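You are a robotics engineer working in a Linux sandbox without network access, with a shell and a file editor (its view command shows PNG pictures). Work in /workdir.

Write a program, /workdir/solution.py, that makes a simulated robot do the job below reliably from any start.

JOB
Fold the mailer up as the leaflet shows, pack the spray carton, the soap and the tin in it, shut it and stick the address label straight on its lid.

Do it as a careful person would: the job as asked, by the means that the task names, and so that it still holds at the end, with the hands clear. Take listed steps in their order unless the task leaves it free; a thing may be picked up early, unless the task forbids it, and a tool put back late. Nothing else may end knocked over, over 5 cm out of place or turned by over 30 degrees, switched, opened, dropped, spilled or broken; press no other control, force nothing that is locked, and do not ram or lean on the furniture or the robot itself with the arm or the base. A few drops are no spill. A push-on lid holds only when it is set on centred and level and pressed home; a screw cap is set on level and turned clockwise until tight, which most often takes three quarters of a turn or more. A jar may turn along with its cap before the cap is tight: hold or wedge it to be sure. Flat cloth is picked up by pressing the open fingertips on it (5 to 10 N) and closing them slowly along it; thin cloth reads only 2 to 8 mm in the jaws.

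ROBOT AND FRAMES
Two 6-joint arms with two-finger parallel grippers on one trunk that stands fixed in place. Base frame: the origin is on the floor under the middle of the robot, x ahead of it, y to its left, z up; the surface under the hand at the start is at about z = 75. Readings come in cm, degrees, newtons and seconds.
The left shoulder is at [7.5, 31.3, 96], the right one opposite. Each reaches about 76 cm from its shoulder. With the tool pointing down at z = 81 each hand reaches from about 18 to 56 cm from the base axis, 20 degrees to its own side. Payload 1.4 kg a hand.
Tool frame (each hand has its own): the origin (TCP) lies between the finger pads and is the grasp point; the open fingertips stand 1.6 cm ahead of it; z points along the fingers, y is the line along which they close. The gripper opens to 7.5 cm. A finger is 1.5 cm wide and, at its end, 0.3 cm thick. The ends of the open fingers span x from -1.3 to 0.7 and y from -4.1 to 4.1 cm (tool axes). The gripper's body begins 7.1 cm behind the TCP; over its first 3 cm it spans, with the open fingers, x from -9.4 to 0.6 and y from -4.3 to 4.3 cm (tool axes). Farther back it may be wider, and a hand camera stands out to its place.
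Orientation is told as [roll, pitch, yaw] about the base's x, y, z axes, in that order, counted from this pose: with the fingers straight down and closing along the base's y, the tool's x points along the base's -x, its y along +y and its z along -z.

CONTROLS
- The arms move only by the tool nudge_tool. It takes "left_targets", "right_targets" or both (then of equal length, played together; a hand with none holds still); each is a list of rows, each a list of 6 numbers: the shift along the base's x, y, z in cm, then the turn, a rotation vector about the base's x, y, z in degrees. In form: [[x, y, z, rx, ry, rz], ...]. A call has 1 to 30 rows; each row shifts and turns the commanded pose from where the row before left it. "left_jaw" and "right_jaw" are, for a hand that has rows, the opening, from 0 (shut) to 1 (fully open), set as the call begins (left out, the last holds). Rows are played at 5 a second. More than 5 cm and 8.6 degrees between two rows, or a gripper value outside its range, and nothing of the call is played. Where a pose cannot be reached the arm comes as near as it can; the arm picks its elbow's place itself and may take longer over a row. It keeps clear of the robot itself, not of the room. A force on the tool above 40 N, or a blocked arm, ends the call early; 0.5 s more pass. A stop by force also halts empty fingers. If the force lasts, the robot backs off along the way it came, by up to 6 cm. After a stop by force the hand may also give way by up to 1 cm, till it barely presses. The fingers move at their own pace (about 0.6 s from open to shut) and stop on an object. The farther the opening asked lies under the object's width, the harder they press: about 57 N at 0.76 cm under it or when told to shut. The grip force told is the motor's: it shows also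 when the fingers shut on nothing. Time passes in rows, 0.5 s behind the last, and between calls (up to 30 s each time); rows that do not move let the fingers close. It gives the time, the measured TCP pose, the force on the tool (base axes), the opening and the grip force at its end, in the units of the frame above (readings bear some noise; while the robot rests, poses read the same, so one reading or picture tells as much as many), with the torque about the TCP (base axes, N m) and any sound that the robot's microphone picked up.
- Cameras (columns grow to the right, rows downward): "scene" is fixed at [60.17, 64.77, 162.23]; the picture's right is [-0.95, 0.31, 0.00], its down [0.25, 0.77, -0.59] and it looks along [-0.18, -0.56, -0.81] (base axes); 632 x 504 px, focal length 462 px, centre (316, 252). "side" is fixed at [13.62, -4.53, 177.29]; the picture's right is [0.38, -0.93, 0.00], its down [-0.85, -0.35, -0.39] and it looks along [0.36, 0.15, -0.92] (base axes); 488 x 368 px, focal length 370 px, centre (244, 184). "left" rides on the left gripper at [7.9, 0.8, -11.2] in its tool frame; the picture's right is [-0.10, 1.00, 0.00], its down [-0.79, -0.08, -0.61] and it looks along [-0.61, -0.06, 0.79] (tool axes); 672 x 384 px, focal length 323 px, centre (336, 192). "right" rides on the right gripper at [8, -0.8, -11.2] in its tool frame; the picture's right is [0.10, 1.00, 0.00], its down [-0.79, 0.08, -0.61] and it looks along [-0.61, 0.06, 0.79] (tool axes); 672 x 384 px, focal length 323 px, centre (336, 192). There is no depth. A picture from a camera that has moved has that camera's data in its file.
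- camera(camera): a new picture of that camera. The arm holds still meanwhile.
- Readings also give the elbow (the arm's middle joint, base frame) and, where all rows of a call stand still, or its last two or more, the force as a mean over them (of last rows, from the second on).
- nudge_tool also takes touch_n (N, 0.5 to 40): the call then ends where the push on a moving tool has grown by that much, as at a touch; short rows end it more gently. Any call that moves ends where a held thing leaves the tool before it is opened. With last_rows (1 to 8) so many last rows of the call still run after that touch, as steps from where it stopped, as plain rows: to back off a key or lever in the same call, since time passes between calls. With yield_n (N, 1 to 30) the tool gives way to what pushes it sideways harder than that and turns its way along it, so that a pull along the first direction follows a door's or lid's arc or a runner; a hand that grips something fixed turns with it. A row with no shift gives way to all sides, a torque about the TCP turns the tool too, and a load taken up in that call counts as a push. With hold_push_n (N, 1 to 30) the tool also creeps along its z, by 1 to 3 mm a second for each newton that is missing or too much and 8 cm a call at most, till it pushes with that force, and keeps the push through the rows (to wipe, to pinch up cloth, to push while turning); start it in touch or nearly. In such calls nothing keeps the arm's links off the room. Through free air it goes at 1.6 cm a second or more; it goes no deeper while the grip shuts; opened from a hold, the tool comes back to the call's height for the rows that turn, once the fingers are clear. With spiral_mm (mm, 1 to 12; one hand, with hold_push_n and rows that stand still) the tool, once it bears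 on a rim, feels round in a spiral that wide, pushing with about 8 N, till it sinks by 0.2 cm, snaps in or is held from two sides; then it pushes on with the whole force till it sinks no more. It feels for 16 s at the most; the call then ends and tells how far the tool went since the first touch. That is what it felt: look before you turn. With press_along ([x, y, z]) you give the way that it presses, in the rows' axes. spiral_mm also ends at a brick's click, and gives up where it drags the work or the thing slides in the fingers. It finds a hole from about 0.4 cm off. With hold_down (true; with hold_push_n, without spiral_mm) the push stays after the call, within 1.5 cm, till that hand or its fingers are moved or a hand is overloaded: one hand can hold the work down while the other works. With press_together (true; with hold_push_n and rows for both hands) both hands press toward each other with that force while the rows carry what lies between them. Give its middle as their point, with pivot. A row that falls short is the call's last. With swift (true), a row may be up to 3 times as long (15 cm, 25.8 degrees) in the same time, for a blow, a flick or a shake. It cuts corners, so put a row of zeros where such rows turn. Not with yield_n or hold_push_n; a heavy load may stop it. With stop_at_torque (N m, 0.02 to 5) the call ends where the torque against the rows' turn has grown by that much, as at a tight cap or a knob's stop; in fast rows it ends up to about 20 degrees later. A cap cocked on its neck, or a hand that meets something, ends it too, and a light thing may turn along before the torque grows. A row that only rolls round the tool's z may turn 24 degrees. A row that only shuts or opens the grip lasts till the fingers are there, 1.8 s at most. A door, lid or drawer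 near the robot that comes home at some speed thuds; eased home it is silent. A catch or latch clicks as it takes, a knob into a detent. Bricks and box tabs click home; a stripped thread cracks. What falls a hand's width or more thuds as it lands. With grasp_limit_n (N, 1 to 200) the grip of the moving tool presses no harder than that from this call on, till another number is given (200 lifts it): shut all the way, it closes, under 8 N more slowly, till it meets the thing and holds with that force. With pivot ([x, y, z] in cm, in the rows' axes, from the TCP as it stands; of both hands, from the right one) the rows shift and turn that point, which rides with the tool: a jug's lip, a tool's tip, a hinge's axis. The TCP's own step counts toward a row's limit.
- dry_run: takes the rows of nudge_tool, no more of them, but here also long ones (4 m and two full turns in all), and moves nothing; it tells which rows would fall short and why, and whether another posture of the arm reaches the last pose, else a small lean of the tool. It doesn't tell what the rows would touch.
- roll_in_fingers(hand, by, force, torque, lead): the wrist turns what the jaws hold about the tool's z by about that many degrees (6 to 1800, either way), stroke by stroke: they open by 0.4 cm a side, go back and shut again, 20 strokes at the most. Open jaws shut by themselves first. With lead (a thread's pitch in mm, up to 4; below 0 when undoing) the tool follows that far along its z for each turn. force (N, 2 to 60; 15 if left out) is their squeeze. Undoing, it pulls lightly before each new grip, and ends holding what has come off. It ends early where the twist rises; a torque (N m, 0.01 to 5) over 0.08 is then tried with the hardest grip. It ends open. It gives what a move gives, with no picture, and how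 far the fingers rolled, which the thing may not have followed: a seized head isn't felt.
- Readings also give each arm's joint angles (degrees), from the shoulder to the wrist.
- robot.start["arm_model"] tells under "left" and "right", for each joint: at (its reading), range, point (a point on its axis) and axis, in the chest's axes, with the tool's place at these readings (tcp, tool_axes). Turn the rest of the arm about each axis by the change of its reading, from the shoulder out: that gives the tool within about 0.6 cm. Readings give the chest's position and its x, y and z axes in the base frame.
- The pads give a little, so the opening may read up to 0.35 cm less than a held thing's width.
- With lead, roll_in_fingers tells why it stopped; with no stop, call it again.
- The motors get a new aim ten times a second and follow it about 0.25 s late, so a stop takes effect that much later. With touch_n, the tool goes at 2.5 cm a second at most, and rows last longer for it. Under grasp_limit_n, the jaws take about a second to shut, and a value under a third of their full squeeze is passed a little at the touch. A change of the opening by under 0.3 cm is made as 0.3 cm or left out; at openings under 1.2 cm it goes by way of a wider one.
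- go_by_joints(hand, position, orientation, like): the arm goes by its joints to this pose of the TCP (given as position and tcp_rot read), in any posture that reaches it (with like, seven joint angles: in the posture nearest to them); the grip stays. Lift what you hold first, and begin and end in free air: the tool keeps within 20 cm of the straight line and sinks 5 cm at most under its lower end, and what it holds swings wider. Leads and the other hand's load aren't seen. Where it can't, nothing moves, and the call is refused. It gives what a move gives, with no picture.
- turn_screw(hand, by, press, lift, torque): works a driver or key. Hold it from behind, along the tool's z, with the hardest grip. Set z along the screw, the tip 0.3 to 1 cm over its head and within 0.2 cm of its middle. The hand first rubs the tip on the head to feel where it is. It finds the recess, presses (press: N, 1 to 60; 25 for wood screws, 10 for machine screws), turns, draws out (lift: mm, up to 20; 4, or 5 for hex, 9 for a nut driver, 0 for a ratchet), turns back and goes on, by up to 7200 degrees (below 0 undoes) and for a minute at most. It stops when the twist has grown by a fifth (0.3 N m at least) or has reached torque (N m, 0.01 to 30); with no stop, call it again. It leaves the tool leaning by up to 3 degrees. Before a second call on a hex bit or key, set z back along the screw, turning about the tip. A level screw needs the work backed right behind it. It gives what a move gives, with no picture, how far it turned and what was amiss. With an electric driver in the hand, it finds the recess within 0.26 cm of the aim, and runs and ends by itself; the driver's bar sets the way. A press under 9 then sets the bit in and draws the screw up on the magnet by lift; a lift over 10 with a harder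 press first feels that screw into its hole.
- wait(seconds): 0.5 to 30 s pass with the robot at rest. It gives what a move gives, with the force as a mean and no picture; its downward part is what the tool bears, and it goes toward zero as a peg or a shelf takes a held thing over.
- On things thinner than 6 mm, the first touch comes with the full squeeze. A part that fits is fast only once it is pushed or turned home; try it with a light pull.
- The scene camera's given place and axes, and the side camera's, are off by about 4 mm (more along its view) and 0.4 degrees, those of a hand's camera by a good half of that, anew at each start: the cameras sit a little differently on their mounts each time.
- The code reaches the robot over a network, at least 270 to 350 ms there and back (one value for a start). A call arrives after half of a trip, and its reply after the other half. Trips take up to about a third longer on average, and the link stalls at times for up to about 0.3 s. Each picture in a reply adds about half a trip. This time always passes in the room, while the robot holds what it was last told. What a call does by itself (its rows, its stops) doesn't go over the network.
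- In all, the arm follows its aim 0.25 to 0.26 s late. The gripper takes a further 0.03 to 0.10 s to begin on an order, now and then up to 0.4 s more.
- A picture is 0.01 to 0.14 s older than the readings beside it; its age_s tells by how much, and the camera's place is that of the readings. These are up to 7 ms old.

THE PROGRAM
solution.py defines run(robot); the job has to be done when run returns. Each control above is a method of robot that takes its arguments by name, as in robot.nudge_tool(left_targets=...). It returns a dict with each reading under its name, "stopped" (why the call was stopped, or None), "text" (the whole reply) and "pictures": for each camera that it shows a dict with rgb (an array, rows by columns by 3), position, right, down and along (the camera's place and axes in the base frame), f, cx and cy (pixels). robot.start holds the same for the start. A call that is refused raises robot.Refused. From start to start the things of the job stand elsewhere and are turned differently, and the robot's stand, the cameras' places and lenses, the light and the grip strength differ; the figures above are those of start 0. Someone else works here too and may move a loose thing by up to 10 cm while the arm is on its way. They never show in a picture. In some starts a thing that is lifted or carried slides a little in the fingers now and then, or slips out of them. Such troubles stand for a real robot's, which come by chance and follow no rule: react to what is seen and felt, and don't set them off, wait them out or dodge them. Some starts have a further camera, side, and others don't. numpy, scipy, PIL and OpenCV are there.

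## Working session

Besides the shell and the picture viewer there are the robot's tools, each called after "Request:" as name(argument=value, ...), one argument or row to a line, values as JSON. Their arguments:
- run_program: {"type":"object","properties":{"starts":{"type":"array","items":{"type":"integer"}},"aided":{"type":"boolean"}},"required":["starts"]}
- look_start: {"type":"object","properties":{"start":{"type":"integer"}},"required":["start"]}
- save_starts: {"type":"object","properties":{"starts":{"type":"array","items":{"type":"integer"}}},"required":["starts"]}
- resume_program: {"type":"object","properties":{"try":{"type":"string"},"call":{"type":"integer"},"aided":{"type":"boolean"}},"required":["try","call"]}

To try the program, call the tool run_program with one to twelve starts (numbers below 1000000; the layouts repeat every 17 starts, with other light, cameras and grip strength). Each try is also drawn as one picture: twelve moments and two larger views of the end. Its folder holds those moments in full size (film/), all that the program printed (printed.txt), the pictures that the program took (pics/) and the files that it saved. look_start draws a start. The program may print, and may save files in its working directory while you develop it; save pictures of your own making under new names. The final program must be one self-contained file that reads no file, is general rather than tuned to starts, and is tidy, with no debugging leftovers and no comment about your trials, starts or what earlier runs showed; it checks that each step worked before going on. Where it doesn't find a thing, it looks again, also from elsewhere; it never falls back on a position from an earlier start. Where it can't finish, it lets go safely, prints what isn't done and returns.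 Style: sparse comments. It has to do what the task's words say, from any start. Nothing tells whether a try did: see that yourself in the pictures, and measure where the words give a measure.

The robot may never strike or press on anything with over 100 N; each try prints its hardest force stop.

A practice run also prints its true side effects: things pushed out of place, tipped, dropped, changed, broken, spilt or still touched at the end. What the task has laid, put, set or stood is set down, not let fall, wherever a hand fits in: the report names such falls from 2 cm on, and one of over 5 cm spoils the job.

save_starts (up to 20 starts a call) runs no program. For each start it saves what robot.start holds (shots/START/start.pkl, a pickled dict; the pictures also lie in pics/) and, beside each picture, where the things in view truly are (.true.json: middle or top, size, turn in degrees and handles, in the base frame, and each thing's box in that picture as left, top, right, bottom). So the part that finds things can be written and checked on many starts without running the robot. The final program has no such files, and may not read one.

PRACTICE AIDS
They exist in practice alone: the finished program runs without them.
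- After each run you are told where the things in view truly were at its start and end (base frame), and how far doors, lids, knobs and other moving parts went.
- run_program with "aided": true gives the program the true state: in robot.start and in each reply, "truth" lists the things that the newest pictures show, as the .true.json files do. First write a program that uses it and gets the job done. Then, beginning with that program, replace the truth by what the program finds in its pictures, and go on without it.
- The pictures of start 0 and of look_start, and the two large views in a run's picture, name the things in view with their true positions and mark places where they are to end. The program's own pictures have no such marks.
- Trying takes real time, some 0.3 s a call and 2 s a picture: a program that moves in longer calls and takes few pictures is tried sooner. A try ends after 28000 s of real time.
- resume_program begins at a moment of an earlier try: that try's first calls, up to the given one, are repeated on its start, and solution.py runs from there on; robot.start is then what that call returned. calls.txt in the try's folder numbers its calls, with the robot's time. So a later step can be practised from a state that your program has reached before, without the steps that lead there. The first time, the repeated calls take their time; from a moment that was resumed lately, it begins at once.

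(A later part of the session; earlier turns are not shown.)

```bash
cd /workdir; cat dev/src/e_fold.py
```

```text
def torque(angle,length):
    """What it takes to bend a fresh crease, in N cm."""
    return .03*length*min(angle,13+.43*(angle-13))

class Flap:
    """Poses for raising a flat panel with the outer finger, which pushes on its cut edge and then on its underside."""
    GAP=5
    def __init__(s,u,v,depth): s.side,s.hinge,s.depth=int(np.sign(v)),vec(u,v,.15),depth
    def at(s,angle,radius,tilt=8,along=0,across=0,lift=0,down=0):
        out=s.side*Y; Q,T=spin(s.side*X,angle),spin(s.side*X,-tilt)
        return s.hinge+Q@(out*radius+(lift-.15)*Z)-T@out*s.GAP/2,T@tool(0,6),Q@(across*Z-along*out)-down*Z

def on_front(side,inward,v,radius=4.3,push=(0,0),out=30):
    """A pose with the jaws across the front wall while that leans out a little."""
    return vec(-5.64,side*v,.15)+spin(Y,-11)@vec(inward,0,radius),tool(-90*side,11,-out*side),vec(push[0],push[1]*side,0)
def on_back_ear(side,wall,du,down=0,back=0):
    R=tool(0,du)
    return vec(5.64,9.4*side,.15)+spin(Y,-wall)@vec(4.4,0,3.2)-R[:,2]*back,R,-down*Z
def on_back_ears(*way): return {h:[on_back_ear(side,*point) for point in way] for side,h in HAND.items()}
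def on_inner_wall(outer,top,inner,along):
    """The v and z of a point on the outer face of the inner side wall."""
    def way(angle): return vec(cosd(angle),sind(angle))
    return vec(9.83,.15)+6.9*way(outer)+.68*way(outer+top)+along*way(outer+top+inner)+.2*way(outer+top+inner-90)
def astride(side,z,down=0,out=0): return vec(3,9.5*side,z),tool(0,45),vec(0,out*side,-down)

class Folder(Arranger):
    """Makes the open box out of the flat mailer."""
    def pick_edge(s,flap):
        """Catch a flat panel's cut edge on a fingertip, by friction."""
        h,r=HAND[flap.side],flap.depth
        for _ in range(4):
            s.hover(h,flap.at(0,r+1.1,lift=8),jaw=flap.GAP); s.locate(hands=[h])
            s.hover(h,flap.at(0,r+1.1,lift=3),flap.at(0,r+1.1,lift=1.2))
            s.go(h,flap.at(0,r+1.1,down=4),flap.at(0,r-.2,along=3.5,down=4),flap.at(0,r,along=8.5,down=4),step=.5,still=1)
            s.go(h,flap.at(0,r,along=8.5,down=2),flap.at(0,r,along=8.5),flap.at(8,r,along=8.5,across=1),step=.2)
            if (s.tip(h)-s.aim(h)[0])[1]*flap.side>-2.2: return
            s.go(h,flap.at(0,r,lift=2.5))
    def raise_flaps(s,side):
        """Bend up the end of a side panel, so that a finger fits under it later, and fold the back ear."""
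        h,other=HAND[side],HAND[-side]; inner,top,ear=('inner',side),('top',side),('back ear',side)
        def raised(): return s.mailer[inner]+s.mailer[top]>12
        for _ in range(4):
            if raised() and s.mailer[ear]>72: return
            s.press(other,vec(7,-3.5*side,.3),tool(0,20,30*side),20)
            if not raised():
                flap=Flap(1,17.1*side,6.9); r=flap.depth; s.pick_edge(flap)
                s.go(h,*[flap.at(a,r,along=9,across=1.5) for a in (20,30,40,50,60)],step=.8)
                s.go(h,flap.at(45,r,along=2),flap.at(30,r+1),flap.at(35,r+3),step=1.5)
                s.mailer.pose.update({inner:20,top:5})
            if s.mailer[ear]<=72:
                flap=Flap(8.5,9.48*side,5.12); r=flap.depth
                if s.mailer[ear]<9:
                    s.pick_edge(flap); s.go(h,*[flap.at(a,r,along=9,across=1.5) for a in (18,28,38)],step=.6)
                    s.go(h,flap.at(25,r,along=3),flap.at(15,r+1),step=1)
                else: s.hover(h,flap.at(0,r+1.5,15,lift=9),flap.at(15,r+1),jaw=flap.GAP)
                s.go(h,flap.at(3,r+1.3,28),flap.at(0,r+.8,30,down=1),step=1)
                s.go(h,flap.at(0,r-.6,30,2,down=1),flap.at(15,r-1,30,2,1),*[flap.at(a,3.8,30,1,torque(a,6.3)/3.8) for a in (30,45,65)],step=.7)
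                over=[flap.at(a,3.8,np.interp(a,[90,150],[28,18]),0,torque(a,6.3)/3.8,-.15) for a in np.linspace(80,172,8)]
                s.go(h,*over,flap.at(176,3.8,18,0,12,-.15),step=1.2,still=3)
                s.go(h,*[flap.at(a,r,20) for a,r in ((172,3.8),(150,3.8),(120,4),(90,4.5),(80,8))],step=1.5)
            s.withdraw(other); s.park(); s.locate({inner:(0,20,36),ear:(0,90,102)})
        raise Failed('the flaps did not stay up')
    def raise_front(s):
        """Tip the mailer by a back ear, take the front wall from below, stand it up and crease it."""
        h,other,v='right','left',-5.5
        def finger(p,du,out,gap,force=ZERO):
            R=tool(90,du,out); return vec(*p)-R[:,1]*gap/2,R,force
        def wall(angle,radius,out,du,share,along=0):
            Q=spin(Y,angle); return finger(vec(-5.64,v,.15)+Q@vec(-radius,0,-.2),du,out,5,Q@vec(along*share,0,share*torque(angle,19)/radius))
        def tipped(angle): return on_back_ear(1,back-angle,26-angle)
        back=s.take_back_ears(26,1); s.go(other,*[tipped(a) for a in (7,14,21)],step=1,turn=3,still=1)
        s.hover(h,finger((-12.9,v,13),5,15,7.5),finger((-12.9,v,8),15,15,7.5),jaw=7.5)
        s.go(h,finger((-12.8,v,4.7),20,15,7.5),finger((-10.9,v,3.8),20,15,7.5),step=1)
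        s.play({h:[s.aim(h)],other:[tipped(21),tipped(11)]},jaw={h:0},step=.5,turn=2,grasp_limit_n=30)
        s.grip(h,0,30); s.grip(other,3); s.withdraw(other,6)
        s.go(h,finger((-5.64,v,5.6),0,25,0),step=1,turn=4); s.go(h,finger((-5.64,v,3.2),0,25,0),step=1)
        s.locate({'front':88}); s.press(other,vec(1.5,5,.3),tool(-90,0,-30),18); s.locate()
        s.go(h,wall(85,3.6,28,3,.3),wall(80,5.9,30,12,.6,-3),jaw=5,brace=other,step=1)
        s.go(h,*[wall(a,5.7,30,10,1.1) for a in (90,105,118,127)],brace=other,step=1); s.wait(20)
        s.go(h,*[wall(a,5.7,30,10,share) for a,share in ((115,.7),(100,.3),(80,0))],on_front(-1,0,4.5),brace=other,step=1.5)
        s.grip(h,0,40); s.withdraw(other,10); s.go(h,s.aim(h),(*s.aim(h),-10*Z))
    def fold_front_ear(s,side):
        """Sweep a front ear round and pinch it flat on the wall, which the other hand holds."""
        h,other=HAND[side],HAND[-side]
        def finger(inward,v,gap=5.4,radius=4.3,push=(0,0)): return on_front(side,inward-gap/2,v,radius,push,34)
        s.hover(h,finger(-2.2,16,radius=11),jaw=5.4); s.locate({'front':79}); s.hover(h,finger(-2.2,13.5))
        s.go(h,*[finger(n,v,push=F) for n,v,F in ((0,13.5,(.5,0)),(2,13.1,(1.5,-.5)),(3.3,11.9,(1.5,-1)),(3.4,10.2,(.5,-2)))],step=1,brace=other)
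        s.go(h,finger(3.3,9.8,4.2,push=(0,-2)),finger(3.3,7.8,4.2,push=(0,-3)),jaw=4.2,step=.7,brace=other,grasp_limit_n=200)
        s.go(h,finger(.1,7,0),jaw=0,step=.3,brace=other,grasp_limit_n=30); s.grip(h,0,30); s.bear_down(h,10)
        s.mailer.pose['front ear',side]=168
    def leave_front(s,side):
        h=HAND[side]; v=abs(s.aim(h)[0][1])
        s.go(h,on_front(side,0,v),on_front(side,1,v),jaw=4.2,step=.4,grasp_limit_n=200)
        s.go(h,on_front(side,1,v+1,8.5),on_front(side,1,v+3,12))
    def fold_front(s):
        s.raise_front(); s.fold_front_ear(1); s.leave_front(-1); s.fold_front_ear(-1); s.leave_front(1)
        s.locate({('front ear',1):103}); s.press('left',vec(1,5,.3),tool(-90,0,-30),18); s.leave_front(-1); s.withdraw('left',10); s.park()
        s.locate({'front':(30,68,90),**{('front ear',side):(0,103,115) for side in SIDES}})
    def take_back_ears(s,du,*sides):
        """Pinch back ears, and tell the angle of the back wall."""
        def above(wall,du,back): return {HAND[side]:[on_back_ear(side,wall,du,0,back)] for side in sides}
        s.play(above(s.mailer['back'],du+10,8),jaw=4,step=3.5,turn=8,free=True); wall=s.locate(hands=[HAND[side] for side in sides])['back']
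        s.play(above(wall,du+2,3),free=True); s.play(above(wall,du,0),step=1.5,free=True)
        for side in sides: s.grip(HAND[side],0)
        return wall
    def leave_back_ear(s,side):
        h=HAND[side]; s.go(h,s.aim(h),step=.7); s.grip(h,3.5); p,R=s.aim(h)
        s.go(h,p+vec(-2,0,5),(p+vec(-2,7*side,9),tool(0,20,-20*side)))
    def raise_back(s,goal):
        """Turn the back wall up by both its ears, stroke by stroke, and slide the mailer to a place meanwhile."""
        def stroke(last):
            s.play(on_back_ears(*[(a,du+a-wall,max(a-68,0)*.33) for a in np.linspace(wall,last,6)]),turn=5,still=1)
            return last,du+last-wall
        du=max(17,s.mailer['back']-38); wall=s.take_back_ears(du,*SIDES)
        while wall<58:
            wall=stroke(min(wall+39,62))[0]; du=max(17,wall-38)
            for side,h in HAND.items():
                s.grip(h,2); s.go(h,on_back_ear(side,wall,du),turn=8,still=1); s.grip(h,0)
        wall,du=stroke(max(wall,72)); s.carry(goal,*SIDES); stroke(96)
        s.mailer.pose.update(back=91,lid=0)
    def crease_back(s):
        s.raise_back((WORK_X,s.creasing[1])); s.wait(12)
        s.play(on_back_ears((85,47,4),(70,32,1),(58,22)),turn=5)
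        s.play(on_back_ears((58,22)),jaw=3.5,still=2); s.play(on_back_ears((58,26,0,7))); s.park(); s.locate({'back':(0,52,90)})
    def bar_walls(s):
        """Hold front and back wall upright between the left hand's open fingers, which rest on the ears."""
        h,other='left','right'; R=tool(90,0,-45)
        def at(u,z,force=ZERO): return vec(u,4,z-.45),R,force
        s.raise_back(s.rolling); s.bear_down(other,14); s.leave_back_ear(1)
        s.go(h,(vec(-7,15,15),tool(0,20,-30)),jaw=5,step=3,turn=8); a=s.locate({'back':92})['front']
        u,z=-2.9+2.6*sind(a)-6.56*cosd(a),.15+6.56*sind(a)+2.6*cosd(a)
        s.hover(h,(vec(-5,10,14),tool(70,10,-35)),at(u,11),at(u,z+1.2))
        s.go(h,at(u,z+.1),at(u,z,vec(1,0,-4)),at(u+.8,z-.1,vec(2,0,-6)),at(-.4,6.7,-10*Z),at(-.4,6.7,-18*Z),step=.4,still=1)
        s.leave_back_ear(-1); s.ease_walls(); s.locate({'front':88,'back':87})
    def ease_walls(s):
        """Spread the fingers, so that both walls lean out a little and the side wall's top fits between them."""
        h='left'; p,R=s.aim(h); goal=s.tip(h)[0]-.15; push=-4
        for _ in range(5):
            s.go(h,(p,R,vec(push,0,-16)),jaw=6,still=2,grasp_limit_n=200); miss=s.tip(h)[0]-goal
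            if abs(miss)<.12: break
            push-=np.clip(10*miss,-3,3)
        s.go(h,(p,R,vec(push+2,0,-16)))
    def unbar(s):
        p=s.aim('left')[0]
        s.go('left',p,p+vec(-.3,0,1.5),p+vec(-4,0,4),(vec(-6,10,14),tool(70,10,-35)),(vec(-7,15,15),tool(0,20,-30)),step=3,turn=8)
        s.locate(); s.go('right',astride(-1,s.tip('right')[2],2)); s.carry(s.packing,-1); s.bear_down('right',8); s.locate()
    def roll_wall(s,side):
        """Lift a side panel, roll it over the ears and pinch it down till its tabs click into the base."""
        h=HAND[side]
        def finger(at,out,gap=0,push=(0,0),u=-.5,du=25):
            R=tool(0,du,-out*side); return vec(u,at[0]*side,at[1])+R[:,1]*side*gap/2,R,vec(0,push[0]*side,push[1])
        def under(angles,out): return finger(on_inner_wall(*angles,6.6)+vec(.6,0)-2*vec(sind(out-14),cosd(out-14)),out)
        s.hover(h,finger((26,9),30),finger((26,1.2),38),jaw=0)
        s.go(h,finger((23.2,.7),38),under((13,6,22),38),under((30,12,26),32),finger(on_inner_wall(45,16,30,4.7),25),finger(on_inner_wall(60,25,32,4.7),20),step=1.2)
        s.go(h,finger(on_inner_wall(68,14,52,4.9),20,7.5),jaw=7.5,step=.6,grasp_limit_n=200)
        s.go(h,finger((6,9.6),17,7.5,(-1,-1)),finger((4.7,7.6),15,7.5,(0,-2)),step=1)
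        s.go(h,finger((4.9,5.6),8,5.8,(0,-2)),jaw=5.8,step=.5); s.go(h,finger((5.6,4.4),3,4.6,(0,-2)),jaw=4.6,step=.5)
        s.go(h,finger((6.3,3.6),0,3.8,(0,-1),3,45),jaw=3.8,step=.8,turn=5)
        s.go(h,astride(side,3.2),jaw=0,step=.3,grasp_limit_n=7,still=3); s.grip(h,0,7)
    def seat_wall(s,side):
        """Squeeze the wall to draw its tabs over their slots, slacken the grip and push till they click."""
        h=HAND[side]; arm=s.arms[h]; s.heard=''
        for _ in range(3):
            s.go(h,astride(side,3.2)); s.grip(h,0); s.go(h,astride(side,3.2,0,3),jaw=0,grasp_limit_n=3,still=4)
            arm.contact=vec(.5,0,-8.7); s.go(h,astride(side,2,5,3),astride(side,2,19,3),step=.4,still=3); s.grip(h,1.2)
            s.go(h,astride(side,2.2,8)); arm.contact=ZERO
            if 'click' in s.heard: break
        s.grip(h,0,30)
        if 'click' not in s.heard: raise Failed('the tabs did not click home')
        creases={(name,side):90 for name in ('outer','top','inner','front ear','back ear')}
        s.mailer.pose.update(creases,front=87,back=87); s.firm|={*creases,'front','back'}
    def carry(s,goal,*sides):
        """Slide the mailer to a place with the hands that hold it."""
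        shift,turn=s.local(vec(*goal,TABLE)),-s.mailer['yaw']; ways={}
        for h in map(HAND.get,sides):
            (p,R),force=s.aim(h),s.axes.T@s.arms[h].force; push=-.5*force[2]*unit(rz(turn)@p+shift-p)
            ways[h]=[(rz(turn*t)@p+shift*t,rz(turn*t)@R,force+push) for t in np.linspace(0,1,5)]
            ways[h]+=[ways[h][-1]]*2+[(*ways[h][-1][:2],force)]
        s.play(ways,step=.8,turn=3,still=1); s.adopt(s.mailer.posed(dict(x=goal[0],y=goal[1],yaw=0)))
    def leave_walls(s,goal=None):
        s.play({h:[(s.tip(h),tool(0,45),-2*Z)] for h in s.arms}); s.carry(goal or s.packing,*SIDES); s.play({h:[s.aim(h)] for h in s.arms},jaw=2.6,still=2,grasp_limit_n=200)
        s.play({h:[s.aim(h)[0]+vec(-2,0,3),(s.aim(h)[0]+vec(-4,0,8),tool(0,35)),(vec(-5,14*side,13),tool(0,20))] for side,h in HAND.items()})
        s.park(); s.locate()
    def place_box(s,goal):
        """Take the open box by its side walls and slide it to a place, unless it stands there."""
        for _ in range(3):
            if norm(s.origin[:2]-goal)<1.5 and abs(s.mailer['yaw'])<4: return
            s.play({h:[(vec(-4,12*side,12),tool(0,30))] for side,h in HAND.items()},jaw=4.5,step=3.5,turn=8,free=True); s.locate()
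            s.play({h:[(vec(-1.5,9.5*side,9),tool(0,45)),vec(1,9.5*side,4.5)] for side,h in HAND.items()},step=1.5,free=True)
            for h in s.arms: s.grip(h,0,25)
            s.leave_walls(goal)
        raise Failed('the box would not slide')
```

```bash
cd /workdir; cat dev/src/a_base.py dev/src/c_rig.py
```

```text
"""Fold a mailer, pack three things in it, shut it and stick the address label on.

Lengths are in cm, angles in degrees, forces in N. Moves are given in the mailer's frame:
u away from the robot, v to the left, z up from the table. A side is 1 (left) or -1 (right).
"""
import copy
import re
import cv2
import numpy as np
from scipy.spatial.transform import Rotation

TABLE=75.
X,Y,Z=np.eye(3)
ZERO=np.zeros(3)
SIDES=(1,-1)
HAND={1:'left',-1:'right'}
DOWN=np.diag([-1.,1,-1])
TIP=np.array([.1,0,1.6])
JOINTS=[0,1,3,4,5,6]
STIFFNESS=np.array([75,80,80,13,10.5,10])
PLAY=np.array([.22,.03,.08,.05,.05,0])

class Failed(Exception):
    """A step did not work."""

class Unreachable(Failed):
    """A pose is beyond the arm."""

def vec(*a): return np.array(a,float)
def norm(v): return float(np.linalg.norm(v))
def unit(v): return np.asarray(v,float)/(norm(v)+1e-9)
def sind(a): return np.sin(np.radians(a))
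def cosd(a): return np.cos(np.radians(a))
def heading(v): return float(np.degrees(np.arctan2(v[1],v[0])))
def wrap(a,period=360): return (a+period/2)%period-period/2
def spin(axis,angle):
    x,y,z=axis; K=np.array([[0,-z,y],[z,0,-x],[-y,x,0]])
    return np.eye(3)+sind(angle)*K+(1-cosd(angle))*K@K
def rz(angle): return spin(Z,angle)
def rotvec(R): return Rotation.from_matrix(R).as_rotvec(degrees=True)
def rotmat(v): return spin(unit(v),norm(v))
def tool(yaw,du=0,dv=0):
    """Fingers down, turned by yaw, their tips leaning toward +u by du and toward +v by dv."""
    a,b=spin(Y,-du),spin(X,dv)
    return (a@b if abs(sind(yaw))>.7 else b@a)@rz(yaw)@DOWN

class Arm:
    """Kinematics at the fingertips, allowing for joint offsets, friction and compliance."""
    def __init__(s,start,name):
        m=start['arm_model'][name]; chest=vec(*start['chest position'])
        side=1 if name=='left' else -1; s.name,s.lean,s.middle=name,vec(.2*side,-.9,0),vec(38,15*side,85)
        s.at=np.array(m['at'])[JOINTS]; s.limits=np.array(m['range'],float)[JOINTS]
        s.points=np.array(m['point'])[JOINTS]+chest; s.axes=[unit(m['axis'][j]) for j in JOINTS]
        s.R=Rotation.from_matrix(np.array(m['tool_axes']).T).as_matrix(); s.tip=m['tcp']+chest+s.R@TIP
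        s.bias=np.zeros(17); s.contact=ZERO; s.sync(start)
    def fk(s,q,true=True):
        """Fingertips, tool axes, and the joints' points and axes: as they truly lie, or as they are read."""
        R,t,points,axes=np.eye(3),ZERO,[],[]
        if true:
            R=rotmat(vec(*s.bias[9:11],0)+s.lean); t=s.bias[6:9]+s.middle-R@s.middle; q=q+s.bias[:6]
        for point,axis,angle in zip(s.points,s.axes,q-s.at):
            points.append(R@point+t); axes.append(R@axis)
            Q=spin(axis,angle); t=R@(point-Q@point)+t; R=R@Q
        return R@s.tip+t,R@s.R,np.array(points),np.array(axes)
    def ik(s,p,R,q,margin=2,true=True):
        for _ in range(30):
            p0,R0,points,axes=s.fk(q,true)
            e=np.r_[p-p0,15*np.radians(rotvec(R@R0.T))]
            if norm(e)<.005: break
            J=np.vstack([np.cross(axes,p0-points).T,15*axes.T])
            d=np.degrees(np.linalg.solve(J.T@J+.3*np.eye(6),J.T@e))
            q=np.clip(q+d*min(1,20/np.abs(d).max()),s.limits[:,0]+margin,s.limits[:,1]-margin)
        return q,norm(e)
    def solve(s,p,R):
        q,error=s.ik(p,R,s.q)
        if error>.15 or q[2]<36: raise Unreachable(f'the {s.name} hand cannot reach {p.round()}')
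        return q
    def read(s,reply):
        R=Rotation.from_euler('xyz',reply[s.name+'_tcp_rot'],degrees=True).as_matrix()@DOWN
        return reply[s.name+'_position']+R@TIP,R
    def motors(s,reply): return s.ik(*s.read(reply),np.array(reply[s.name+'_joint angles'])[JOINTS],-3,False)[0]
    def joints(s,reply):
        q=s.motors(reply)
        return q-PLAY*np.tanh((s.sent-q)/.2)
    def sync(s,reply):
        """Start afresh from where the arm is, as the robot does after a stop."""
        s.command=s.read(reply); s.q=s.sent=s.motors(reply)
        s.goal=s.fk(s.q)[:2]; s.lag=np.zeros(6); s.trim=s.force=ZERO
    def posture(s,p,R): return s.ik(p,R,s.q*(np.arange(6)<5))[0]
    def plan(s,way,step,turn):
        """Poses at even steps along a way. Wide turns go round the way that the wrist allows."""
        poses=[]; (p0,R0),F0=s.goal,s.force
        for p,R,F in way:
            legs=[(p,R,F)]
            if norm(rotvec(R@R0.T))>110: legs.insert(0,((p+p0)/2,s.fk((s.posture(p0,R0)+s.posture(p,R))/2)[1],F0))
            for p,R,F in legs:
                r=rotvec(R@R0.T); n=int(max(norm(p-p0)/step,norm(r)/turn,norm(F-F0)/3)-1e-6)+1
                poses+=[(p0+(p-p0)*k/n,rotmat(r*k/n)@R0,F0+(F-F0)*k/n) for k in range(1,n+1)]
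                p0,R0,F0=p,R,F
        return poses
    def row(s,p,R,F):
        """The row that brings the fingertips to p, R while they push with F."""
        q=s.solve(p,R); points,axes=s.fk(q)[2:]
        band=vec(.36,.45+.016*norm((points[3]-points[1])[:2]),.38,.5,.42,.42)+PLAY
        s.lag=np.clip(s.lag+10*(q-s.q),-band,band); s.q,s.goal,s.force=q,(p,R),F
        load=np.cross(axes,p-points)@F+np.cross(axes,R@s.contact)@Z*F[2]
        s.sent=q+s.lag+np.degrees(load/100/STIFFNESS)
        p,R=s.fk(s.sent,False)[:2]; p0,R0=s.command; tcp=p0-R0@TIP
        d=np.r_[p+s.trim-R@TIP-tcp,rotvec(R@R0.T)]; d/=max(1,norm(d[:3])/4.9,norm(d[3:])/8.5)
        R=rotmat(d[3:])@R0; s.command=(tcp+d[:3]+R@TIP,R)
        return d.tolist()

def hand_parts(gap):
    """Corners of the convex parts of a hand in its own axes, from the fingertips."""
    def block(xs,ys,depth): return [(x-.1,y,-depth) for x in xs for y in ys]
    def finger(side,sections): return [p for d,x in sections for p in block((-x,.6),(side*gap/2,side*(gap/2+.17+.32*min(d,7.7))),d)]
    parts=[finger(side,sections) for side in SIDES for sections in (((0,.4),(4,3.3)),((4,3.3),(6,5.4)),((6,5.4),(7.7,9.4),(8.7,9.4)))]
    parts.append([p for d in (8.7,11.5) for p in block((-9.4,.6),(-4.3,4.3),d)])
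    parts.append([(-4.5+r*cosd(a),r*sind(a),-d) for d,r in ((11.5,3),(24,3.7)) for a in range(0,360,45)])
    parts.append([p for d in (13.2,14.6) for p in block((-2,8),(-.7,.7),d)])
    parts.append([p for d in (12.3,15.6) for p in block((7.1,10.3),(-2.2,2.2),d)])
    return [np.array(part) for part in parts]
class Rig:
    """Both arms and all cameras, worked in a frame that lies on the table."""
    def __init__(s,robot):
        s.robot=robot; s.last=robot.start; s.heard=''
        s.arms={h:Arm(robot.start,h) for h in HAND.values()}; s.resume={}
        s.fixed=[name for name in ('scene','side') if name in robot.start['pictures']]
        s.bias={name:s.arms[name].bias if name in s.arms else np.zeros(6) for name in s.fixed+list(s.arms)}
        s.frame(0,0,0)
    def frame(s,x,y,yaw): s.origin,s.axes=vec(x,y,TABLE),rz(yaw)
    def local(s,p): return s.axes.T@(p-s.origin)
    def world(s,p): return s.origin+s.axes@p
    def tip(s,h):
        arm=s.arms[h]
        return s.local(arm.fk(arm.joints(s.last))[0])
    def aim(s,h):
        p,R=s.arms[h].goal
        return s.local(p),s.axes.T@R
    def gap(s,h): return s.last[h+'_finger_gap']
    def send(s,**call):
        s.last=reply=s.robot.nudge_tool(**call)
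        s.heard+=' '.join(line for line in reply['text'].split('\n') if 'heard' in line)
        short='out of reach' in reply['text']
        for h,arm in s.arms.items():
            if reply['stopped'] or short and h+'_targets' in call:
                s.resume.setdefault(h,(*arm.goal,arm.force)); arm.sync(reply)
        return not (reply['stopped'] or short)
    def play(s,ways,jaw=None,step=2.5,turn=6,still=0,free=False,brace=None,**options):
        """Move hands along ways, whose points are a place, or (place, orientation[, force]).

        With free, the miss at the end trims later moves. The hand named by brace pushes against the moving one.
        """
        plans={}
        for h,way in ways.items():
            R=s.aim(h)[1]; points=[]
            for w in way:
                p,turned,F=(*w,ZERO)[:3] if np.ndim(w[0]) else (w,None,ZERO); R=R if turned is None else turned
                points.append((s.world(vec(*p)),s.axes@R,s.axes@vec(*F)))
            plans[h]=s.arms[h].plan(points,step,turn)
        for other,pose in s.resume.items():
            if other not in ways and norm(pose[0]-s.arms[other].goal[0])<2.5:
                s.arms[other].goal,s.arms[other].force=pose[:2],pose[2]; plans[other]=[pose]
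        if brace: plans[brace]=[(*s.arms[brace].goal,vec(-F[0],-F[1],s.arms[brace].force[2])) for _,_,F in plans[h]]
        s.resume={}; n=max(map(len,plans.values()))+still
        plans={h:poses+poses[-1:]*(n-len(poses)) for h,poses in plans.items()}
        if jaw is not None: options.update({h+'_jaw':g/7.5 for h,g in (jaw if isinstance(jaw,dict) else dict.fromkeys(ways,jaw)).items()})
        done=s.perform(plans,options)
        for h in ways if free and done else ():
            miss=s.axes@(s.aim(h)[0]-s.tip(h))
            if norm(miss)<1.5: s.arms[h].trim=s.arms[h].trim+.5*miss
        return done
    def perform(s,plans,options,tries=3):
        arms={h:copy.copy(s.arms[h]) for h in plans}
        rows={h:[arms[h].row(*pose) for pose in poses] for h,poses in plans.items()}
        for h,arm in arms.items(): vars(s.arms[h]).update(vars(arm))
        n=len(rows[h])
        for i in range(0,n,30):
            if s.send(**{h+'_targets':rows[h][i:i+30] for h in rows},**options): continue
            emptied=re.search(r'in row (\d+).*left the tool',s.last['text'])
            if not emptied or not tries: return False
            k=min(i+int(emptied[1]),n)-1
            rest={h:plans.get(h,[pose]*n)[k:] for h,pose in s.resume.items()}; s.resume={}
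            return s.perform(rest,options,tries-1)
        return True
    def go(s,h,*way,**options): return s.play({h:way},**options)
    def grip(s,h,gap,force=200):
        for _ in range(3):
            was=s.gap(h); s.send(**{h+'_targets':[[0]*6],h+'_jaw':gap/7.5},grasp_limit_n=force)
            if abs(s.gap(h)-gap)<.4 if gap else s.last[h+'_grip_force']>.6*min(force,40): break
            if abs(was-s.gap(h))<.1: break
        return s.gap(h)
    def wait(s,seconds): s.last=s.robot.wait(seconds=seconds)
    def look(s,*names): return [View(name,s.robot.camera(camera=name)['pictures'][name],s) for name in names]
```

```bash
cd /workdir; cat dev/src/d_look.py dev/src/d_move.py dev/src/h_job.py; cat dev/o.py; cat dev/h.py; ls runs | tail -20
```

```text
def hand_points(p,R,gap):
    share=np.linspace(0,1,7)[:,None,None,None]
    return p+np.vstack([(part[:,None]*share+part*(1-share)).reshape(-1,3) for part in hand_parts(gap)])@R.T
def distance(points,blocks):
    """The least distance of points from blocks, each given by its axes, middle and half sizes."""
    return min([np.linalg.norm(np.maximum(np.abs((points-c)@R)-half,0),axis=-1).min() for R,c,half in blocks],default=99.)
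def blocks_of(body):
    if isinstance(body,Mailer):
        return [(R,t+R@(corners.max(0)+corners.min(0))/2,np.ptp(corners,axis=0)/2+.15*Z) for corners,R,t,_ in body.faces()]
    R,c=body.axes(),body.origin(); half=vec(*body.size)/2
    if isinstance(body,Label): return [(R,c+R@vec(4.3,0,3.75),vec(6,5.9,3.8)),(R,c+7.4*Z,vec(4,3,.2))]
    return [(R,c+half[2]*Z,half)]
def reaching(side,p,yaw=0,least=5):
    """A hand pointing down at p, leaning back toward its shoulder as far as the distance asks."""
    out=vec(p[0]-6,p[1]-30*side,0); lean=np.interp(norm(out)+.5*max(p[2]-TABLE-8,0),[30,45,56,65],[least,max(least,9),27,46])
    return spin(unit(np.cross(out,Z)),lean)@tool(yaw)

class Watcher(Rig):
    """Keeps track of the mailer and of the other things on the table."""
    def survey(s):
        """Find the flat mailer, calibrate arms and cameras on its outline, then find all else."""
        spread=dict(x=3,y=3,yaw=8); s.firm=set()
        for _ in range(3):
            s.frame(0,0,0)
            s.play({HAND[side]:[(vec(25,5+24*side,19),tool(-20*side))] for side in SIDES},jaw=0,step=4,turn=8)
            views=s.look(*s.fixed,*s.arms)
            mailer=fit(search(Mailer(x=38.,y=5.),views,21,54,3),views,spread,(4,3,2,1.5,1,.6,.4),True)
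            x,y=np.clip(mailer['x'],32,42),np.clip(mailer['y'],-8,16)
            for u,v,z,yaw,du,out in ((31-x,None,20,0,15,0),(3,22,15,-85,0,15),(7,15,13,-35,20,25),(-2,15,13,60,10,25),(-4,10,12,0,25,10)):
                s.play({HAND[side]:[(vec(x+u,y+v*side if v else 38*side,z),tool(yaw*side,du,-out*side))] for side in SIDES},step=4,turn=8)
                views+=s.look(*s.arms)
            mailer=fit(mailer,views,spread,(2.5,2,1.5,1,.6,.4,.3),True)
            if mailer.support[1]>.85: break
            for bias in s.bias.values(): bias[:]=0
        else: raise Failed('the flat mailer was not found')
        for arm in s.arms.values(): arm.goal=arm.fk(arm.q)[:2]
        s.adopt(mailer); s.things={}
        for kind in GOODS+(Label,): s.find(kind,views)
        s.measure_table(Plan(views,0))
    def adopt(s,mailer): s.mailer=mailer; s.frame(mailer['x'],mailer['y'],mailer['yaw'])
    def measure_table(s,plan):
        """Mark the table's top, and find its front edge and the foot of the leaflet that stands at its back."""
        known=Plan.raster(sum(map(blocks_of,[s.mailer,*s.things.values()]),[]),1.5)
        bare=plan.seen&(known==0); warm=warmth(plan.rgb); middle=np.s_[50:100,70:210]
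        wood=np.where(bare,np.sign(warm-.5*np.median(warm[middle][bare[middle]])),0)
        front=np.cumsum(wood[:70,70:210].sum(1)).argmin()
        back=int(np.median(np.cumsum(cv2.blur((wood+known)[100:145,120:170],(11,1)),0).argmax(0)))+100
        s.edge,s.foot=plan.CORNER[0]+plan.CELL*vec(front,back)
        s.table=cv2.medianBlur(np.uint8((wood>0)|(known>0)),13); s.table[:front]=s.table[back:]=0
    def find(s,kind,views,near=None):
        """Find a thing in the pictures; failing that, look for it from elsewhere."""
        for x,y in ((31,38),(42,28),(30,16),(40,44),(30,-16),(31,-38),(None,None)):
            plan=Plan(views,kind.size[2]); options=[plan.spot(kind)]+([plan.spot(kind,near)] if near is not None else [])
            for thing,likeness in options[::-1]:
                if likeness<.4: continue
                thing=fit(thing,views,dict(x=1,y=1,yaw=10),(1,.7,.5,.3,.3))
                if thing.support[0]>25 and thing.support[1]>.5: s.things[kind]=thing; return thing
            if x is None: raise Failed(f'the {kind.name} was not found')
            side=kind.side*int(np.sign(y)); h=HAND[side]; p=vec(x,kind.side*y,TABLE+20)
            s.go(h,(s.aim(h)[0]*[1,1,0]+18*Z,None),(s.local(p),s.axes.T@reaching(side,p,0,12)),step=4,turn=8)
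            views=views[-4:]+s.look(h,*s.fixed)
    def locate(s,expected={},hands=HAND.values()):
        """Measure the mailer's place and creases, and move the frame to it.

        expected gives the creases that were just worked: an angle, or the least, likeliest and greatest.
        """
        views=s.look(*s.fixed,*hands); guess=s.mailer.posed({k:np.median(a) for k,a in expected.items()})
        spread=dict(x=1.5,y=1.5,yaw=5); spread.update({k:1 if k in s.firm else 10 if k in expected else 4 for k in guess.pose if k in CUT})
        def agreement(mailer): return sum(v.agreement(mailer) for v in views)
        def refine(mailer):
            for v in views: v.error[:]=0; v.place()
            mailer=fit(mailer,views,spread); spans={k:a for k,a in expected.items() if np.ndim(a)}
            for k,(least,likely,greatest) in spans.items():
                angles=[mailer[k],*np.arange(least,greatest+1,6.)]
                mailer=max((mailer.posed({k:a}) for a in angles),key=lambda m:agreement(m)-.03*abs(m[k]-likely))
            return fit(mailer,views,spread,(.8,.5,.3)) if spans else mailer
        mailer=refine(guess)
        if mailer.support[1]<.7: mailer=max(mailer,refine(search(guess,views,12,22.5)),key=agreement)
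        s.adopt(mailer)
        return mailer
    def park(s,*sides):
        """Lift hands clear, to where their cameras overlook the mailer."""
        ways={}
        for side in sides or SIDES:
            p=s.aim(HAND[side])[0]; spot=s.origin+vec(-6,22*side,18); spot[0]=np.clip(spot[0],25,36)
            ways[HAND[side]]=[vec(*p[:2],max(p[2],12)),(s.local(spot),s.axes.T@reaching(side,spot,-15*side))]
        s.play(ways,step=4,turn=8)
    def obstacles(s,*but):
        leaning=spin(Y,30); leaflet=(leaning,vec(s.foot,10,TABLE)+leaning@vec(5,0,15),vec(5,30,20))
        shelf=(np.eye(3),vec(0,0,TABLE),vec(15.5,70,11.5))
        return [leaflet,shelf]+[b for body in (s.mailer,*s.things.values()) if type(body) not in but for b in blocks_of(body)]
    def rooms(s,h,poses,gap,blocks):
        """How far a hand would stay from the blocks in a row of base frame poses; below zero from where it cannot follow."""
        arm=copy.copy(s.arms[h]); arm.q=arm.posture(*poses[0][:2]); rooms=np.full(len(poses),-1.)
        for k,(p,R,*_) in enumerate(poses):
            try: arm.q=arm.solve(p,R)
            except Unreachable: break
            rooms[k]=min(distance(hand_points(p,R,gap),blocks),1.5)
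        return rooms
# What the work sweeps through, as (least u, greatest u, greatest |v|): at the height of the goods, and of the label feeder.
FLAT_LOW,FLAT_HIGH=((-13,30,15),(-6,14,24.5),(-2,4,27),(6,11,19)),((-8,10,29),(10,18,23),(18,30,15))
ROLL_LOW,ROLL_HIGH=((-18,7,19),(-6,6,24.5),(-3,1,28.5)),((-16,4,37),(4,8,25))
WORK_X=41.5
SHUTTING=(41,1)
def zone(at,spans): return [(np.eye(3),vec(at[0]+(a+b)/2,at[1],TABLE),vec((b-a)/2,v,9)) for a,b,v in spans]

class Arranger(Watcher):
    """Slides the mailer and the goods to where both hands can work on them."""
    def hover(s,h,*way,**options): return s.go(h,*way,step=3.5,turn=8,free=True,**options)
    def press(s,h,p,R,force):
        s.hover(h,(p-10*R[:,2],R),p+1.4*Z,jaw=0); s.go(h,p,(p,None,-force*Z),step=.7)
    def withdraw(s,h,by=9):
        p,R=s.aim(h); s.go(h,p,p-R[:,2]*by)
    def bear_down(s,h,force): s.go(h,(*s.aim(h),-force*Z))
    def travel(s,h,p,R,gap,blocks,vias=([],),load=0,**options):
        """Go to a pose of the base frame by the first of some ways that keeps the hand and its load clear."""
        def room(way):
            poses=arm.plan([(p,R,ZERO) for p,R in way],3,15); rooms=s.rooms(h,poses,gap,blocks)
            if load: rooms=np.minimum(rooms,[distance(p+circle(load),blocks) for p,_,_ in poses])
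            return rooms.min()+rooms.mean()/10
        arm=s.arms[h]; start,turned=arm.goal; middle=arm.fk((arm.q+arm.posture(p,R))/2)[1]; ways=[]
        for via in vias:
            for style,ending in ((R,1),(middle,2),(middle,1),(tool(0,10),1),(tool(0,10),2),(turned,1)):
                ways.append([(at,turned if norm((at-start)[:2])<1 else style if len(via)-k>=ending else R) for k,at in enumerate(via)]+[(p,R)])
        best=(-9,)
        for way in ways:
            best=max(best,(room(way),way),key=lambda option:option[0])
            if best[0]>1.6: break
        return s.hover(h,*[(s.local(p),s.axes.T@R) for p,R in best[1]],**options)
    def roundabout(s,h,p):
        """Ways to a place: straight, or wide of the box."""
        side=1 if h=='left' else -1; start=s.arms[h].goal[0]; up=vec(*start[:2],max(start[2],TABLE+12.5))
        return [[up]]+[[up,s.mailer.origin()+vec(u,v*side,13)] for u,v in ((-3,24),(5,29),(-8,20),(5,36))]
    def choose_places(s):
        """Choose where the flaps are creased and where the side walls are rolled, with the hands clear of the feeder."""
        feeder=Plan.raster(blocks_of(s.things[Label]),1.5)
        def beside(x,spans,ys): return x,min(ys,key=lambda y:(feeder&Plan.raster(zone((x,y),spans))).sum())
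        s.creasing=beside(np.clip(s.foot-30.5,33,max(35.5,s.edge+9)),FLAT_HIGH,range(3,13))
        s.rolling=beside(WORK_X,ROLL_HIGH,range(s.creasing[1],19))
        s.packing=WORK_X,min(s.rolling[1],10); s.swept=zone(s.creasing,FLAT_LOW)+zone(s.packing,ROLL_LOW+((0,12,19),))
        s.swept+=zone((WORK_X,s.creasing[1]),ROLL_LOW[:2])+zone(s.rolling,ROLL_LOW[:2])
        for t in np.linspace(0,1,6): s.swept+=blocks_of(s.dragged(t))
    def dragged(s,t):
        """The mailer part of the way to where it is creased; it keeps to the left, away from the feeder."""
        x,y=s.creasing[0]-s.mailer['x'],s.creasing[1]-s.mailer['y']
        return s.mailer.posed(dict(x=s.mailer['x']+x*t,y=s.mailer['y']+y*(min(2*t,1) if y>0 else t),yaw=s.mailer['yaw']*(1-t)))
    def berth(s,thing,slack=0):
        """The nearest place in a straight line at which a thing is out of the way and easy to pick up."""
        others=[b for kind in GOODS if kind is not type(thing) and kind in s.things for b in blocks_of(s.things[kind])]
        feeder=Plan.raster(blocks_of(s.things[Label]),2); x,y=Plan.GRID; here=thing.origin()
        solid=Plan.raster(others)|feeder; reach=np.hypot(x-6,y-30*thing.side); edges=Plan.leeway(thing,1-s.table)
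        margin=np.min([Plan.leeway(thing,solid)-3,Plan.leeway(thing,Plan.raster(s.swept))-1,edges-1,51-reach,x-29,y*thing.side-5],0)
        if margin[tuple(Plan.cell(here))]>-slack: return None
        passage=np.minimum(Plan.leeway(thing,solid|Plan.raster(blocks_of(s.mailer))),edges+1)
        cost=np.hypot(x-here[0],y-here[1])-12*np.minimum(margin,1.5); least=min(passage[tuple(Plan.cell(here))]-.4,.7)
        for k in cost.argsort(None)[:3000]:
            goal=vec(x.flat[k],y.flat[k],TABLE)
            if passage[tuple(Plan.cell(np.linspace(here,goal,40)).T)].min()>=least: return goal if norm(goal-here)>1.5 else None
    def approach(s,kind,pose,gap):
        """Hover over a thing and measure it anew, till it is found where it was expected."""
        h=HAND[kind.side]; s.frame(0,0,0)
        for _ in range(4):
            was=s.things[kind]; p,R=pose(was); p=s.world(p+vec(0,0,12.5-p[2])-3*R[:,2]*[1,1,0])
            s.travel(h,p,R,gap,s.obstacles(),s.roundabout(h,p),jaw=gap,grasp_limit_n=200)
            thing=s.find(kind,s.look(h),was.origin())
            if norm(thing.origin()-was.origin())>2: continue
            p,R=pose(thing); s.hover(h,(p+4.5*Z,R)); was,thing=thing,s.find(kind,s.look(h),thing.origin())
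            if norm(thing.origin()-was.origin())<1.5: return thing
        raise Failed(f'the {kind.name} would not stay put')
    def slide(s,kind,slack=0):
        """Slide one of the goods to its berth under the fingertips."""
        h=HAND[kind.side]
        def on_top(at): return vec(*at[:2],kind.size[2]),reaching(kind.side,at,heading(at-vec(6,30*kind.side,0)),4)
        for _ in range(3):
            if s.berth(s.things[kind],slack) is None: break
            thing=s.approach(kind,lambda thing:on_top(thing.origin()),2); goal=s.berth(thing,slack); slack=max(slack,.5)
            if goal is None: break
            here=thing.origin(); p,R=on_top(here); push=3*unit(goal-here)-6*Z
            s.go(h,(p+1.2*Z,R),p,(p,R,-6*Z),step=.8)
            s.go(h,*[(*on_top(at),push) for at in np.linspace(here,goal,5)[1:]],step=1,turn=3,still=1)
            s.go(h,s.aim(h),s.aim(h)[0]+6*Z); s.find(kind,s.look(h),goal)
        s.go(h,s.aim(h)[0]*[1,1,0]+max(s.aim(h)[0][2],13)*Z); s.adopt(s.mailer)
    def clear_table(s):
        s.choose_places()
        for _ in range(2):
            for kind in GOODS:
                if s.berth(s.things[kind],.5) is not None: s.slide(kind)
    def drag(s):
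        """Slide the flat mailer under two fingertips."""
        def at(side,t,push=0):
            def spot(t): m=s.dragged(t); return m.origin()+m.axes()@vec(u,13*side,.3)
            return s.local(spot(t)),s.axes.T@reaching(side,spot(t),0,3),push*(.55*s.axes.T@unit(spot(t)-spot(t-.01))-Z)
        for attempt in range(7):
            u=8.5 if s.mailer['x']-13*abs(sind(s.mailer['yaw']))<30 else 0
            s.play({HAND[side]:[(at(side,0)[0]+z*Z,at(side,0)[1]) for z in (12,6)] for side in SIDES},jaw=0,step=3.5,turn=8,free=True)
            was=s.origin; s.locate()
            if norm(s.origin-was)>1.5: continue
            if norm(s.origin[:2]-s.creasing)<1.2+.2*attempt and abs(s.mailer['yaw'])<3+.5*attempt: return s.park()
            s.play({HAND[side]:[at(side,0)[0]+1.3*Z,at(side,0),(*at(side,0)[:2],-8*Z)] for side in SIDES},step=.9)
            s.play({HAND[side]:[at(side,t,8) for t in np.linspace(0,1,9)[1:]] for side in SIDES},step=1,turn=3,still=1)
            s.play({HAND[side]:[at(side,1),at(side,1)[0]+4*Z] for side in SIDES}); s.adopt(s.dragged(1))
        raise Failed('the mailer would not slide')
class Job(Labeller):
    def steps(s):
        return [('survey',),('clear_table',),('drag',),('raise_flaps',1),('raise_flaps',-1),('crease_back',),('fold_front',),('bar_walls',),
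                ('roll_wall',-1),('seat_wall',-1),('unbar',),('roll_wall',1),('seat_wall',1),('leave_walls',),('pack',Carton),('pack',Tin),('pack',Soap),('place_box',SHUTTING),
                ('fold_wings',),('crease_tuck',),('shut',),('take_label',),('stick_label',)]
"""o.py RUN [START] [from:to call] [v|l] : summary of a run's logs"""
import sys,glob,re
a=sys.argv[1:]; run=a.pop(0); mode=a.pop() if a and a[-1] in('v','l','s') else ''; lo,hi=0,9999
if a and ':' in a[-1]: x,y=a.pop().split(':'); lo,hi=int(x or 0),int(y or 9999)
for d in sorted(glob.glob(f'/workdir/runs/{int(run):03d}_start'+(a[0] if a else '*'))):
    print('###',d.split('/')[-1]); n=0; last=''
    for l in open(d+'/o.txt'):
        m=re.search(r'(?:^#|@|call |!! )(\d+)',l); n=int(m[1]) if m else n
        if not lo<=n<=hi: continue
        if l[0]=='#' and (mode!='v' or l.rstrip().endswith('|') and 0): continue
        if l.startswith('  @') and mode not in('v','l'): continue
        if l.startswith(' !!'):
            l=re.sub(r"hand out of reach, approached as far as the arm can: row \d+ |; the commanded pose.*|\(the readings.*|the arm would |the force on the tool passed its ",'',l).replace('"','').replace("'",'')
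            k=re.sub(r'[\d.]+','',l)
            if k==last and mode!='v': continue
            last=k
        if mode=='s' and not re.match('== (EXC|end)',l): continue
        print(re.sub(r' +',' ',l.rstrip()).replace('[ ','[').replace(' ]',']').replace('. ',' ').replace('.]',']').replace('-0 ','0 ').replace('0.','.').replace(' .',' .') if 0 else re.sub(r'\.(?=[ \]])','',re.sub(r' +',' ',l.rstrip())).replace('[ ','[').replace(' ]',']'))
"""Dev harness: builds /tmp/main.py from dev/src, logs, checkpoints, resumes."""
import sys,os,glob,pickle,copy,re,types,json,time,traceback,numpy as np
np.set_printoptions(precision=2,suppress=True,linewidth=170)
def source(): return '\n'.join(open(f).read() for f in sorted(glob.glob('/workdir/dev/src/*.py')))
M=types.ModuleType('main'); sys.modules['main']=M
for f in sorted(glob.glob('/workdir/dev/src/*.py')): exec(compile(open(f).read(),f,'exec'),M.__dict__)
NAMES={'front wall':'front','back wall':'back','lid':'lid','tuck flap':'tuck'}
for w,sg in(('left',1),('right',-1)):
    for a,b in(('front ear','front ear'),('back ear','back ear'),('lid wing','wing'),('outer wall','outer'),('wall top','top'),('inner wall','inner')): NAMES[f'{w} {a}']=(b,sg)
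def short(k): return k if isinstance(k,str) else 'lr'[k[1]<0]+''.join(w[0] for w in k[0].split()[:-1])+k[0].split()[-1][:3]
def true_pose(T):
    if 'mailer' not in T: return {}
    m=T['mailer']; p=dict(x=m['centre'][0],y=m['centre'][1],yaw=M.wrap(m['yaw']+90))
    for n,t in T.items():
        if 'now' in t and n[7:] in NAMES: p[NAMES[n[7:]]]=t['now']
    return p
class Spy:
    def __init__(s,robot,n=0):
        s.robot=robot; s.n=n; s.T={}; s.age={}; s.shown={}; s.f=open('o.txt','w'); s.log=[]; s.start=robot.start; s.Refused=robot.Refused; s.take(robot.start,True); s.t0=time.time(); s.tp=0
    def say(s,*a): print(*a,file=s.f); s.f.flush()
    def take(s,r,first=False):
        extra=[l[:170] for l in r['text'].split('\n') if not re.match(r't:|taken|left_|right_|chest|truth|stops so far|.*joints allow',l)]
        if extra and not first: s.say('   !!',s.n,extra)
        for t in r.get('truth') or []: s.T[t['name']]=t; s.age[t['name']]=s.n
        s.t=r.get('t',getattr(s,'t',0)); return r
    def __getattr__(s,name):
        def call(**k):
            t=time.time(); r=getattr(s.robot,name)(**k); s.n+=1; s.tp+=(time.time()-t)*(name=='camera'); return s.take(r)
        return call
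    def state(s):
        p=true_pose(s.T); new={short(k):round(v) for k,v in p.items() if k not in('x','y','yaw')}; old=s.__dict__.get('stated',{}); s.stated=new
        return ' '.join(f'{k}={v}' for k,v in sorted(new.items()) if abs(v-old.get(k,0))>1)+(f" @{p['x']},{p['y']},{round(p['yaw'])}" if p else '')
    def changes(s):
        p=true_pose(s.T); new={short(k):round(v) for k,v in p.items() if k not in('x','y','yaw')}
        if p: new['@']=(p['x'],p['y'],round(p['yaw']),s.T['mailer']['tilt'])
        out=' '.join(f'{k}={v}' for k,v in sorted(new.items()) if v!=s.shown.get(k,0)); s.shown=new
        return out
def line():
    return [f.lineno for f in traceback.extract_stack() if '/src/' in f.filename and 'c_rig' not in f.filename][-1:]
def light(g): return types.SimpleNamespace(arms=copy.deepcopy(g.arms),bias=copy.deepcopy(g.bias),last={k:v for k,v in g.last.items() if k not in('pictures','text','truth')})
_play,_grip,_View=M.Rig.play,M.Rig.grip,M.View.__init__
def play(g,ways,*a,**k):
    ok=_play(g,ways,*a,**k); spy=g.robot
    if isinstance(spy,Spy):
        c=spy.changes()
        for h in ways:
            spy.say(f'#{spy.n} L{line()[0] if line() else 0}',h[0],np.round(g.aim(h)[0],1),'e',np.round(g.tip(h)-g.aim(h)[0],1),'F',np.round(g.axes.T@g.last[h+'_wrist_force']).astype(int),'g',g.gap(h),'|',c); c=''
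    return ok
def grip(g,h,*a,**k):
    r=_grip(g,h,*a,**k)
    if isinstance(g.robot,Spy): g.robot.say(f'#{g.robot.n} grip',h[0],r,g.last[h+'_grip_force'],g.robot.changes())
    return r
def view(v,name,picture,g):
    _View(v,name,picture,g); spy=getattr(g,'robot',None)
    if isinstance(spy,Spy): v.n=spy.n; spy.log.append(dict(n=spy.n,name=name,pic={k:x for k,x in picture.items() if k!='rgb'},rig=light(g),T=dict(spy.T),age=dict(spy.age),mailer=copy.deepcopy(getattr(g,'mailer',None))))
M.Rig.play,M.Rig.grip,M.View.__init__=play,grip,view
_locate,_find=M.Watcher.locate,M.Watcher.find
def locate(g,*a,**k):
    m=_locate(g,*a,**k); spy=g.robot
    if isinstance(spy,Spy):
        p=true_pose(spy.T); off=' '.join(f'{short(k)}:{m[k]:.0f}/{v:.0f}' for k,v in p.items() if k not in('x','y','yaw') and abs(m[k]-v)>5)
        spy.say(f'  @{spy.n} L{line()[0]} at',np.round([m['x'],m['y'],m['yaw']],1),'err',np.round([m[k]-p.get(k,m[k]) for k in('x','y','yaw')],1),m.support[0],round(m.support[1],2),off)
    return m
def find(g,kind,*a,**k):
    m=_find(g,kind,*a,**k); spy=g.robot
    if isinstance(spy,Spy):
        t=spy.T.get(kind.name); spy.say(f'  @{spy.n} {kind.name[:5]}',np.round([m['x'],m['y'],m['yaw']],1),'err',t and np.round([m['x']-t['centre'][0],m['y']-t['centre'][1],M.wrap(m['yaw']-t['yaw']-90*(kind is M.Label),180)*(kind is not M.Tin)],1),m.support[0],round(m.support[1],2))
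    return m
M.Watcher.locate,M.Watcher.find=locate,find
def folder(run,start=''): return glob.glob(f'/workdir/runs/{int(run):03d}_start{start}'+'*'*(start==''))[0]
def load_log(d):
    L=pickle.load(open(d+'/log.pkl','rb')); fs=sorted((f for f in glob.glob(d+'/pics/*.png')),key=lambda f:int(os.path.basename(f).split('_')[0]))
    for e,f in zip(L,fs[len(fs)-len(L):]): e['file']=f; assert e['name'] in f
    return L
def load_view(dirname,e,bias=None):
    import cv2
    rig=e['rig']; rig.gap=lambda h:rig.last[h+'_finger_gap']
    if bias is not None: rig.bias=bias
    for h,a in rig.arms.items(): a.bias=rig.bias[h]; sg=1 if h=='left' else -1; a.lean,a.middle=M.vec(.2*sg,-.9,0),M.vec(38,15*sg,85)
    v=M.View(e['name'],dict(e['pic'],rgb=cv2.imread(e['file'])[...,::-1]),rig); v.n=e['n']
    return v
def lookup(start):
    for f in sorted(glob.glob('/workdir/runs/*/hist.pkl'),reverse=True):
        if int(f.split('/')[-2][:3])<84: break
        try: H=pickle.load(open(f,'rb'))
        except Exception: continue
        for call,(i,g,T) in H.items():
            if abs(g.last['t']-start['t'])<8 and all(np.abs(np.subtract(g.last[k],start[k])).max()<.06 for k in('left_position','right_position')): return call,i,g,T
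    raise SystemExit('no mark')
def drive(robot,stop=None,steps=None):
    spy=Spy(robot); marks={}; first=0
    if robot.start['t']>1:
        spy.n,first,g,spy.T=lookup(robot.start); g.robot=spy
    else: g=M.Job(spy)
    def mark(i):
        c=copy.copy(g); c.robot=None; c.views=None; c.last={k:v for k,v in g.last.items() if k!='pictures'}; marks[spy.n]=copy.deepcopy((i,c,spy.T))
    try:
        L=steps or g.steps()[first:]
        for i,(name,*args) in enumerate(L):
            if name==stop: break
            mark(first+i); spy.say('==',getattr(name,'__name__',name),*[getattr(a,'name',a) for a in args],'call',spy.n,'t',round(spy.t),'|',spy.state())
            (getattr(g,name) if isinstance(name,str) else lambda *a:name(g,*a))(*args)
        else: i+=1
        mark(first+i); spy.say('== end call',spy.n,'t',round(spy.t),'real',round(time.time()-spy.t0),'|',spy.state())
    except Exception as e: spy.say('== EXC call',spy.n,repr(e),[f'{f.name}:{f.lineno}' for f in traceback.extract_tb(e.__traceback__)[1:] if f.name not in('play','go','hover','perform','row','solve')],'|',spy.state())
    finally: pickle.dump(spy.log,open('log.pkl','wb')); pickle.dump(marks,open('hist.pkl','wb'))
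class Fake:
    class Refused(Exception): pass
    def __init__(s,n):
        s.start=pickle.load(open(f'/workdir/shots/{n}/start.pkl','rb')); s.n=n
        s.T={t['name']:t for f in glob.glob(f'/workdir/shots/{n}/pics/*.true.json') for t in json.load(open(f))['things']}
        s.r=dict(s.start,text='t:',stopped=None); s.arm={h:M.Arm(s.start,h) for h in('left','right')}
    def nudge_tool(s,**k):
        r=s.r=dict(s.r)
        for h,a in s.arm.items():
            p,R=a.read(r); p=p-R@M.TIP; q=np.array(r[h+'_joint angles'])[M.JOINTS]
            for d in k.get(h+'_targets',[]): p=p+d[:3]; R=M.rotmat(d[3:])@R; q=a.ik(p+R@M.TIP,R,q,0,False)[0]
            r[h+'_position']=p; r[h+'_tcp_rot']=M.Rotation.from_matrix(R@M.DOWN).as_euler('xyz',degrees=True); r[h+'_joint angles']=np.insert(q,2,0)
            if h+'_jaw' in k: r[h+'_finger_gap']=7.5*k[h+'_jaw']
        return r
    def camera(s,camera): return dict(s.r,pictures=s.start['pictures'])
    def wait(s,seconds): return s.r
088_start62
089_start56
090_start56
091_start56
092_start56
093_start56
094_start56
095_start56
096_start56
097_start56
098_start56
099_start56
100_start68
100_start69
100_start70
100_start71
100_start72
100_start74
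100_start75
100_start76
```

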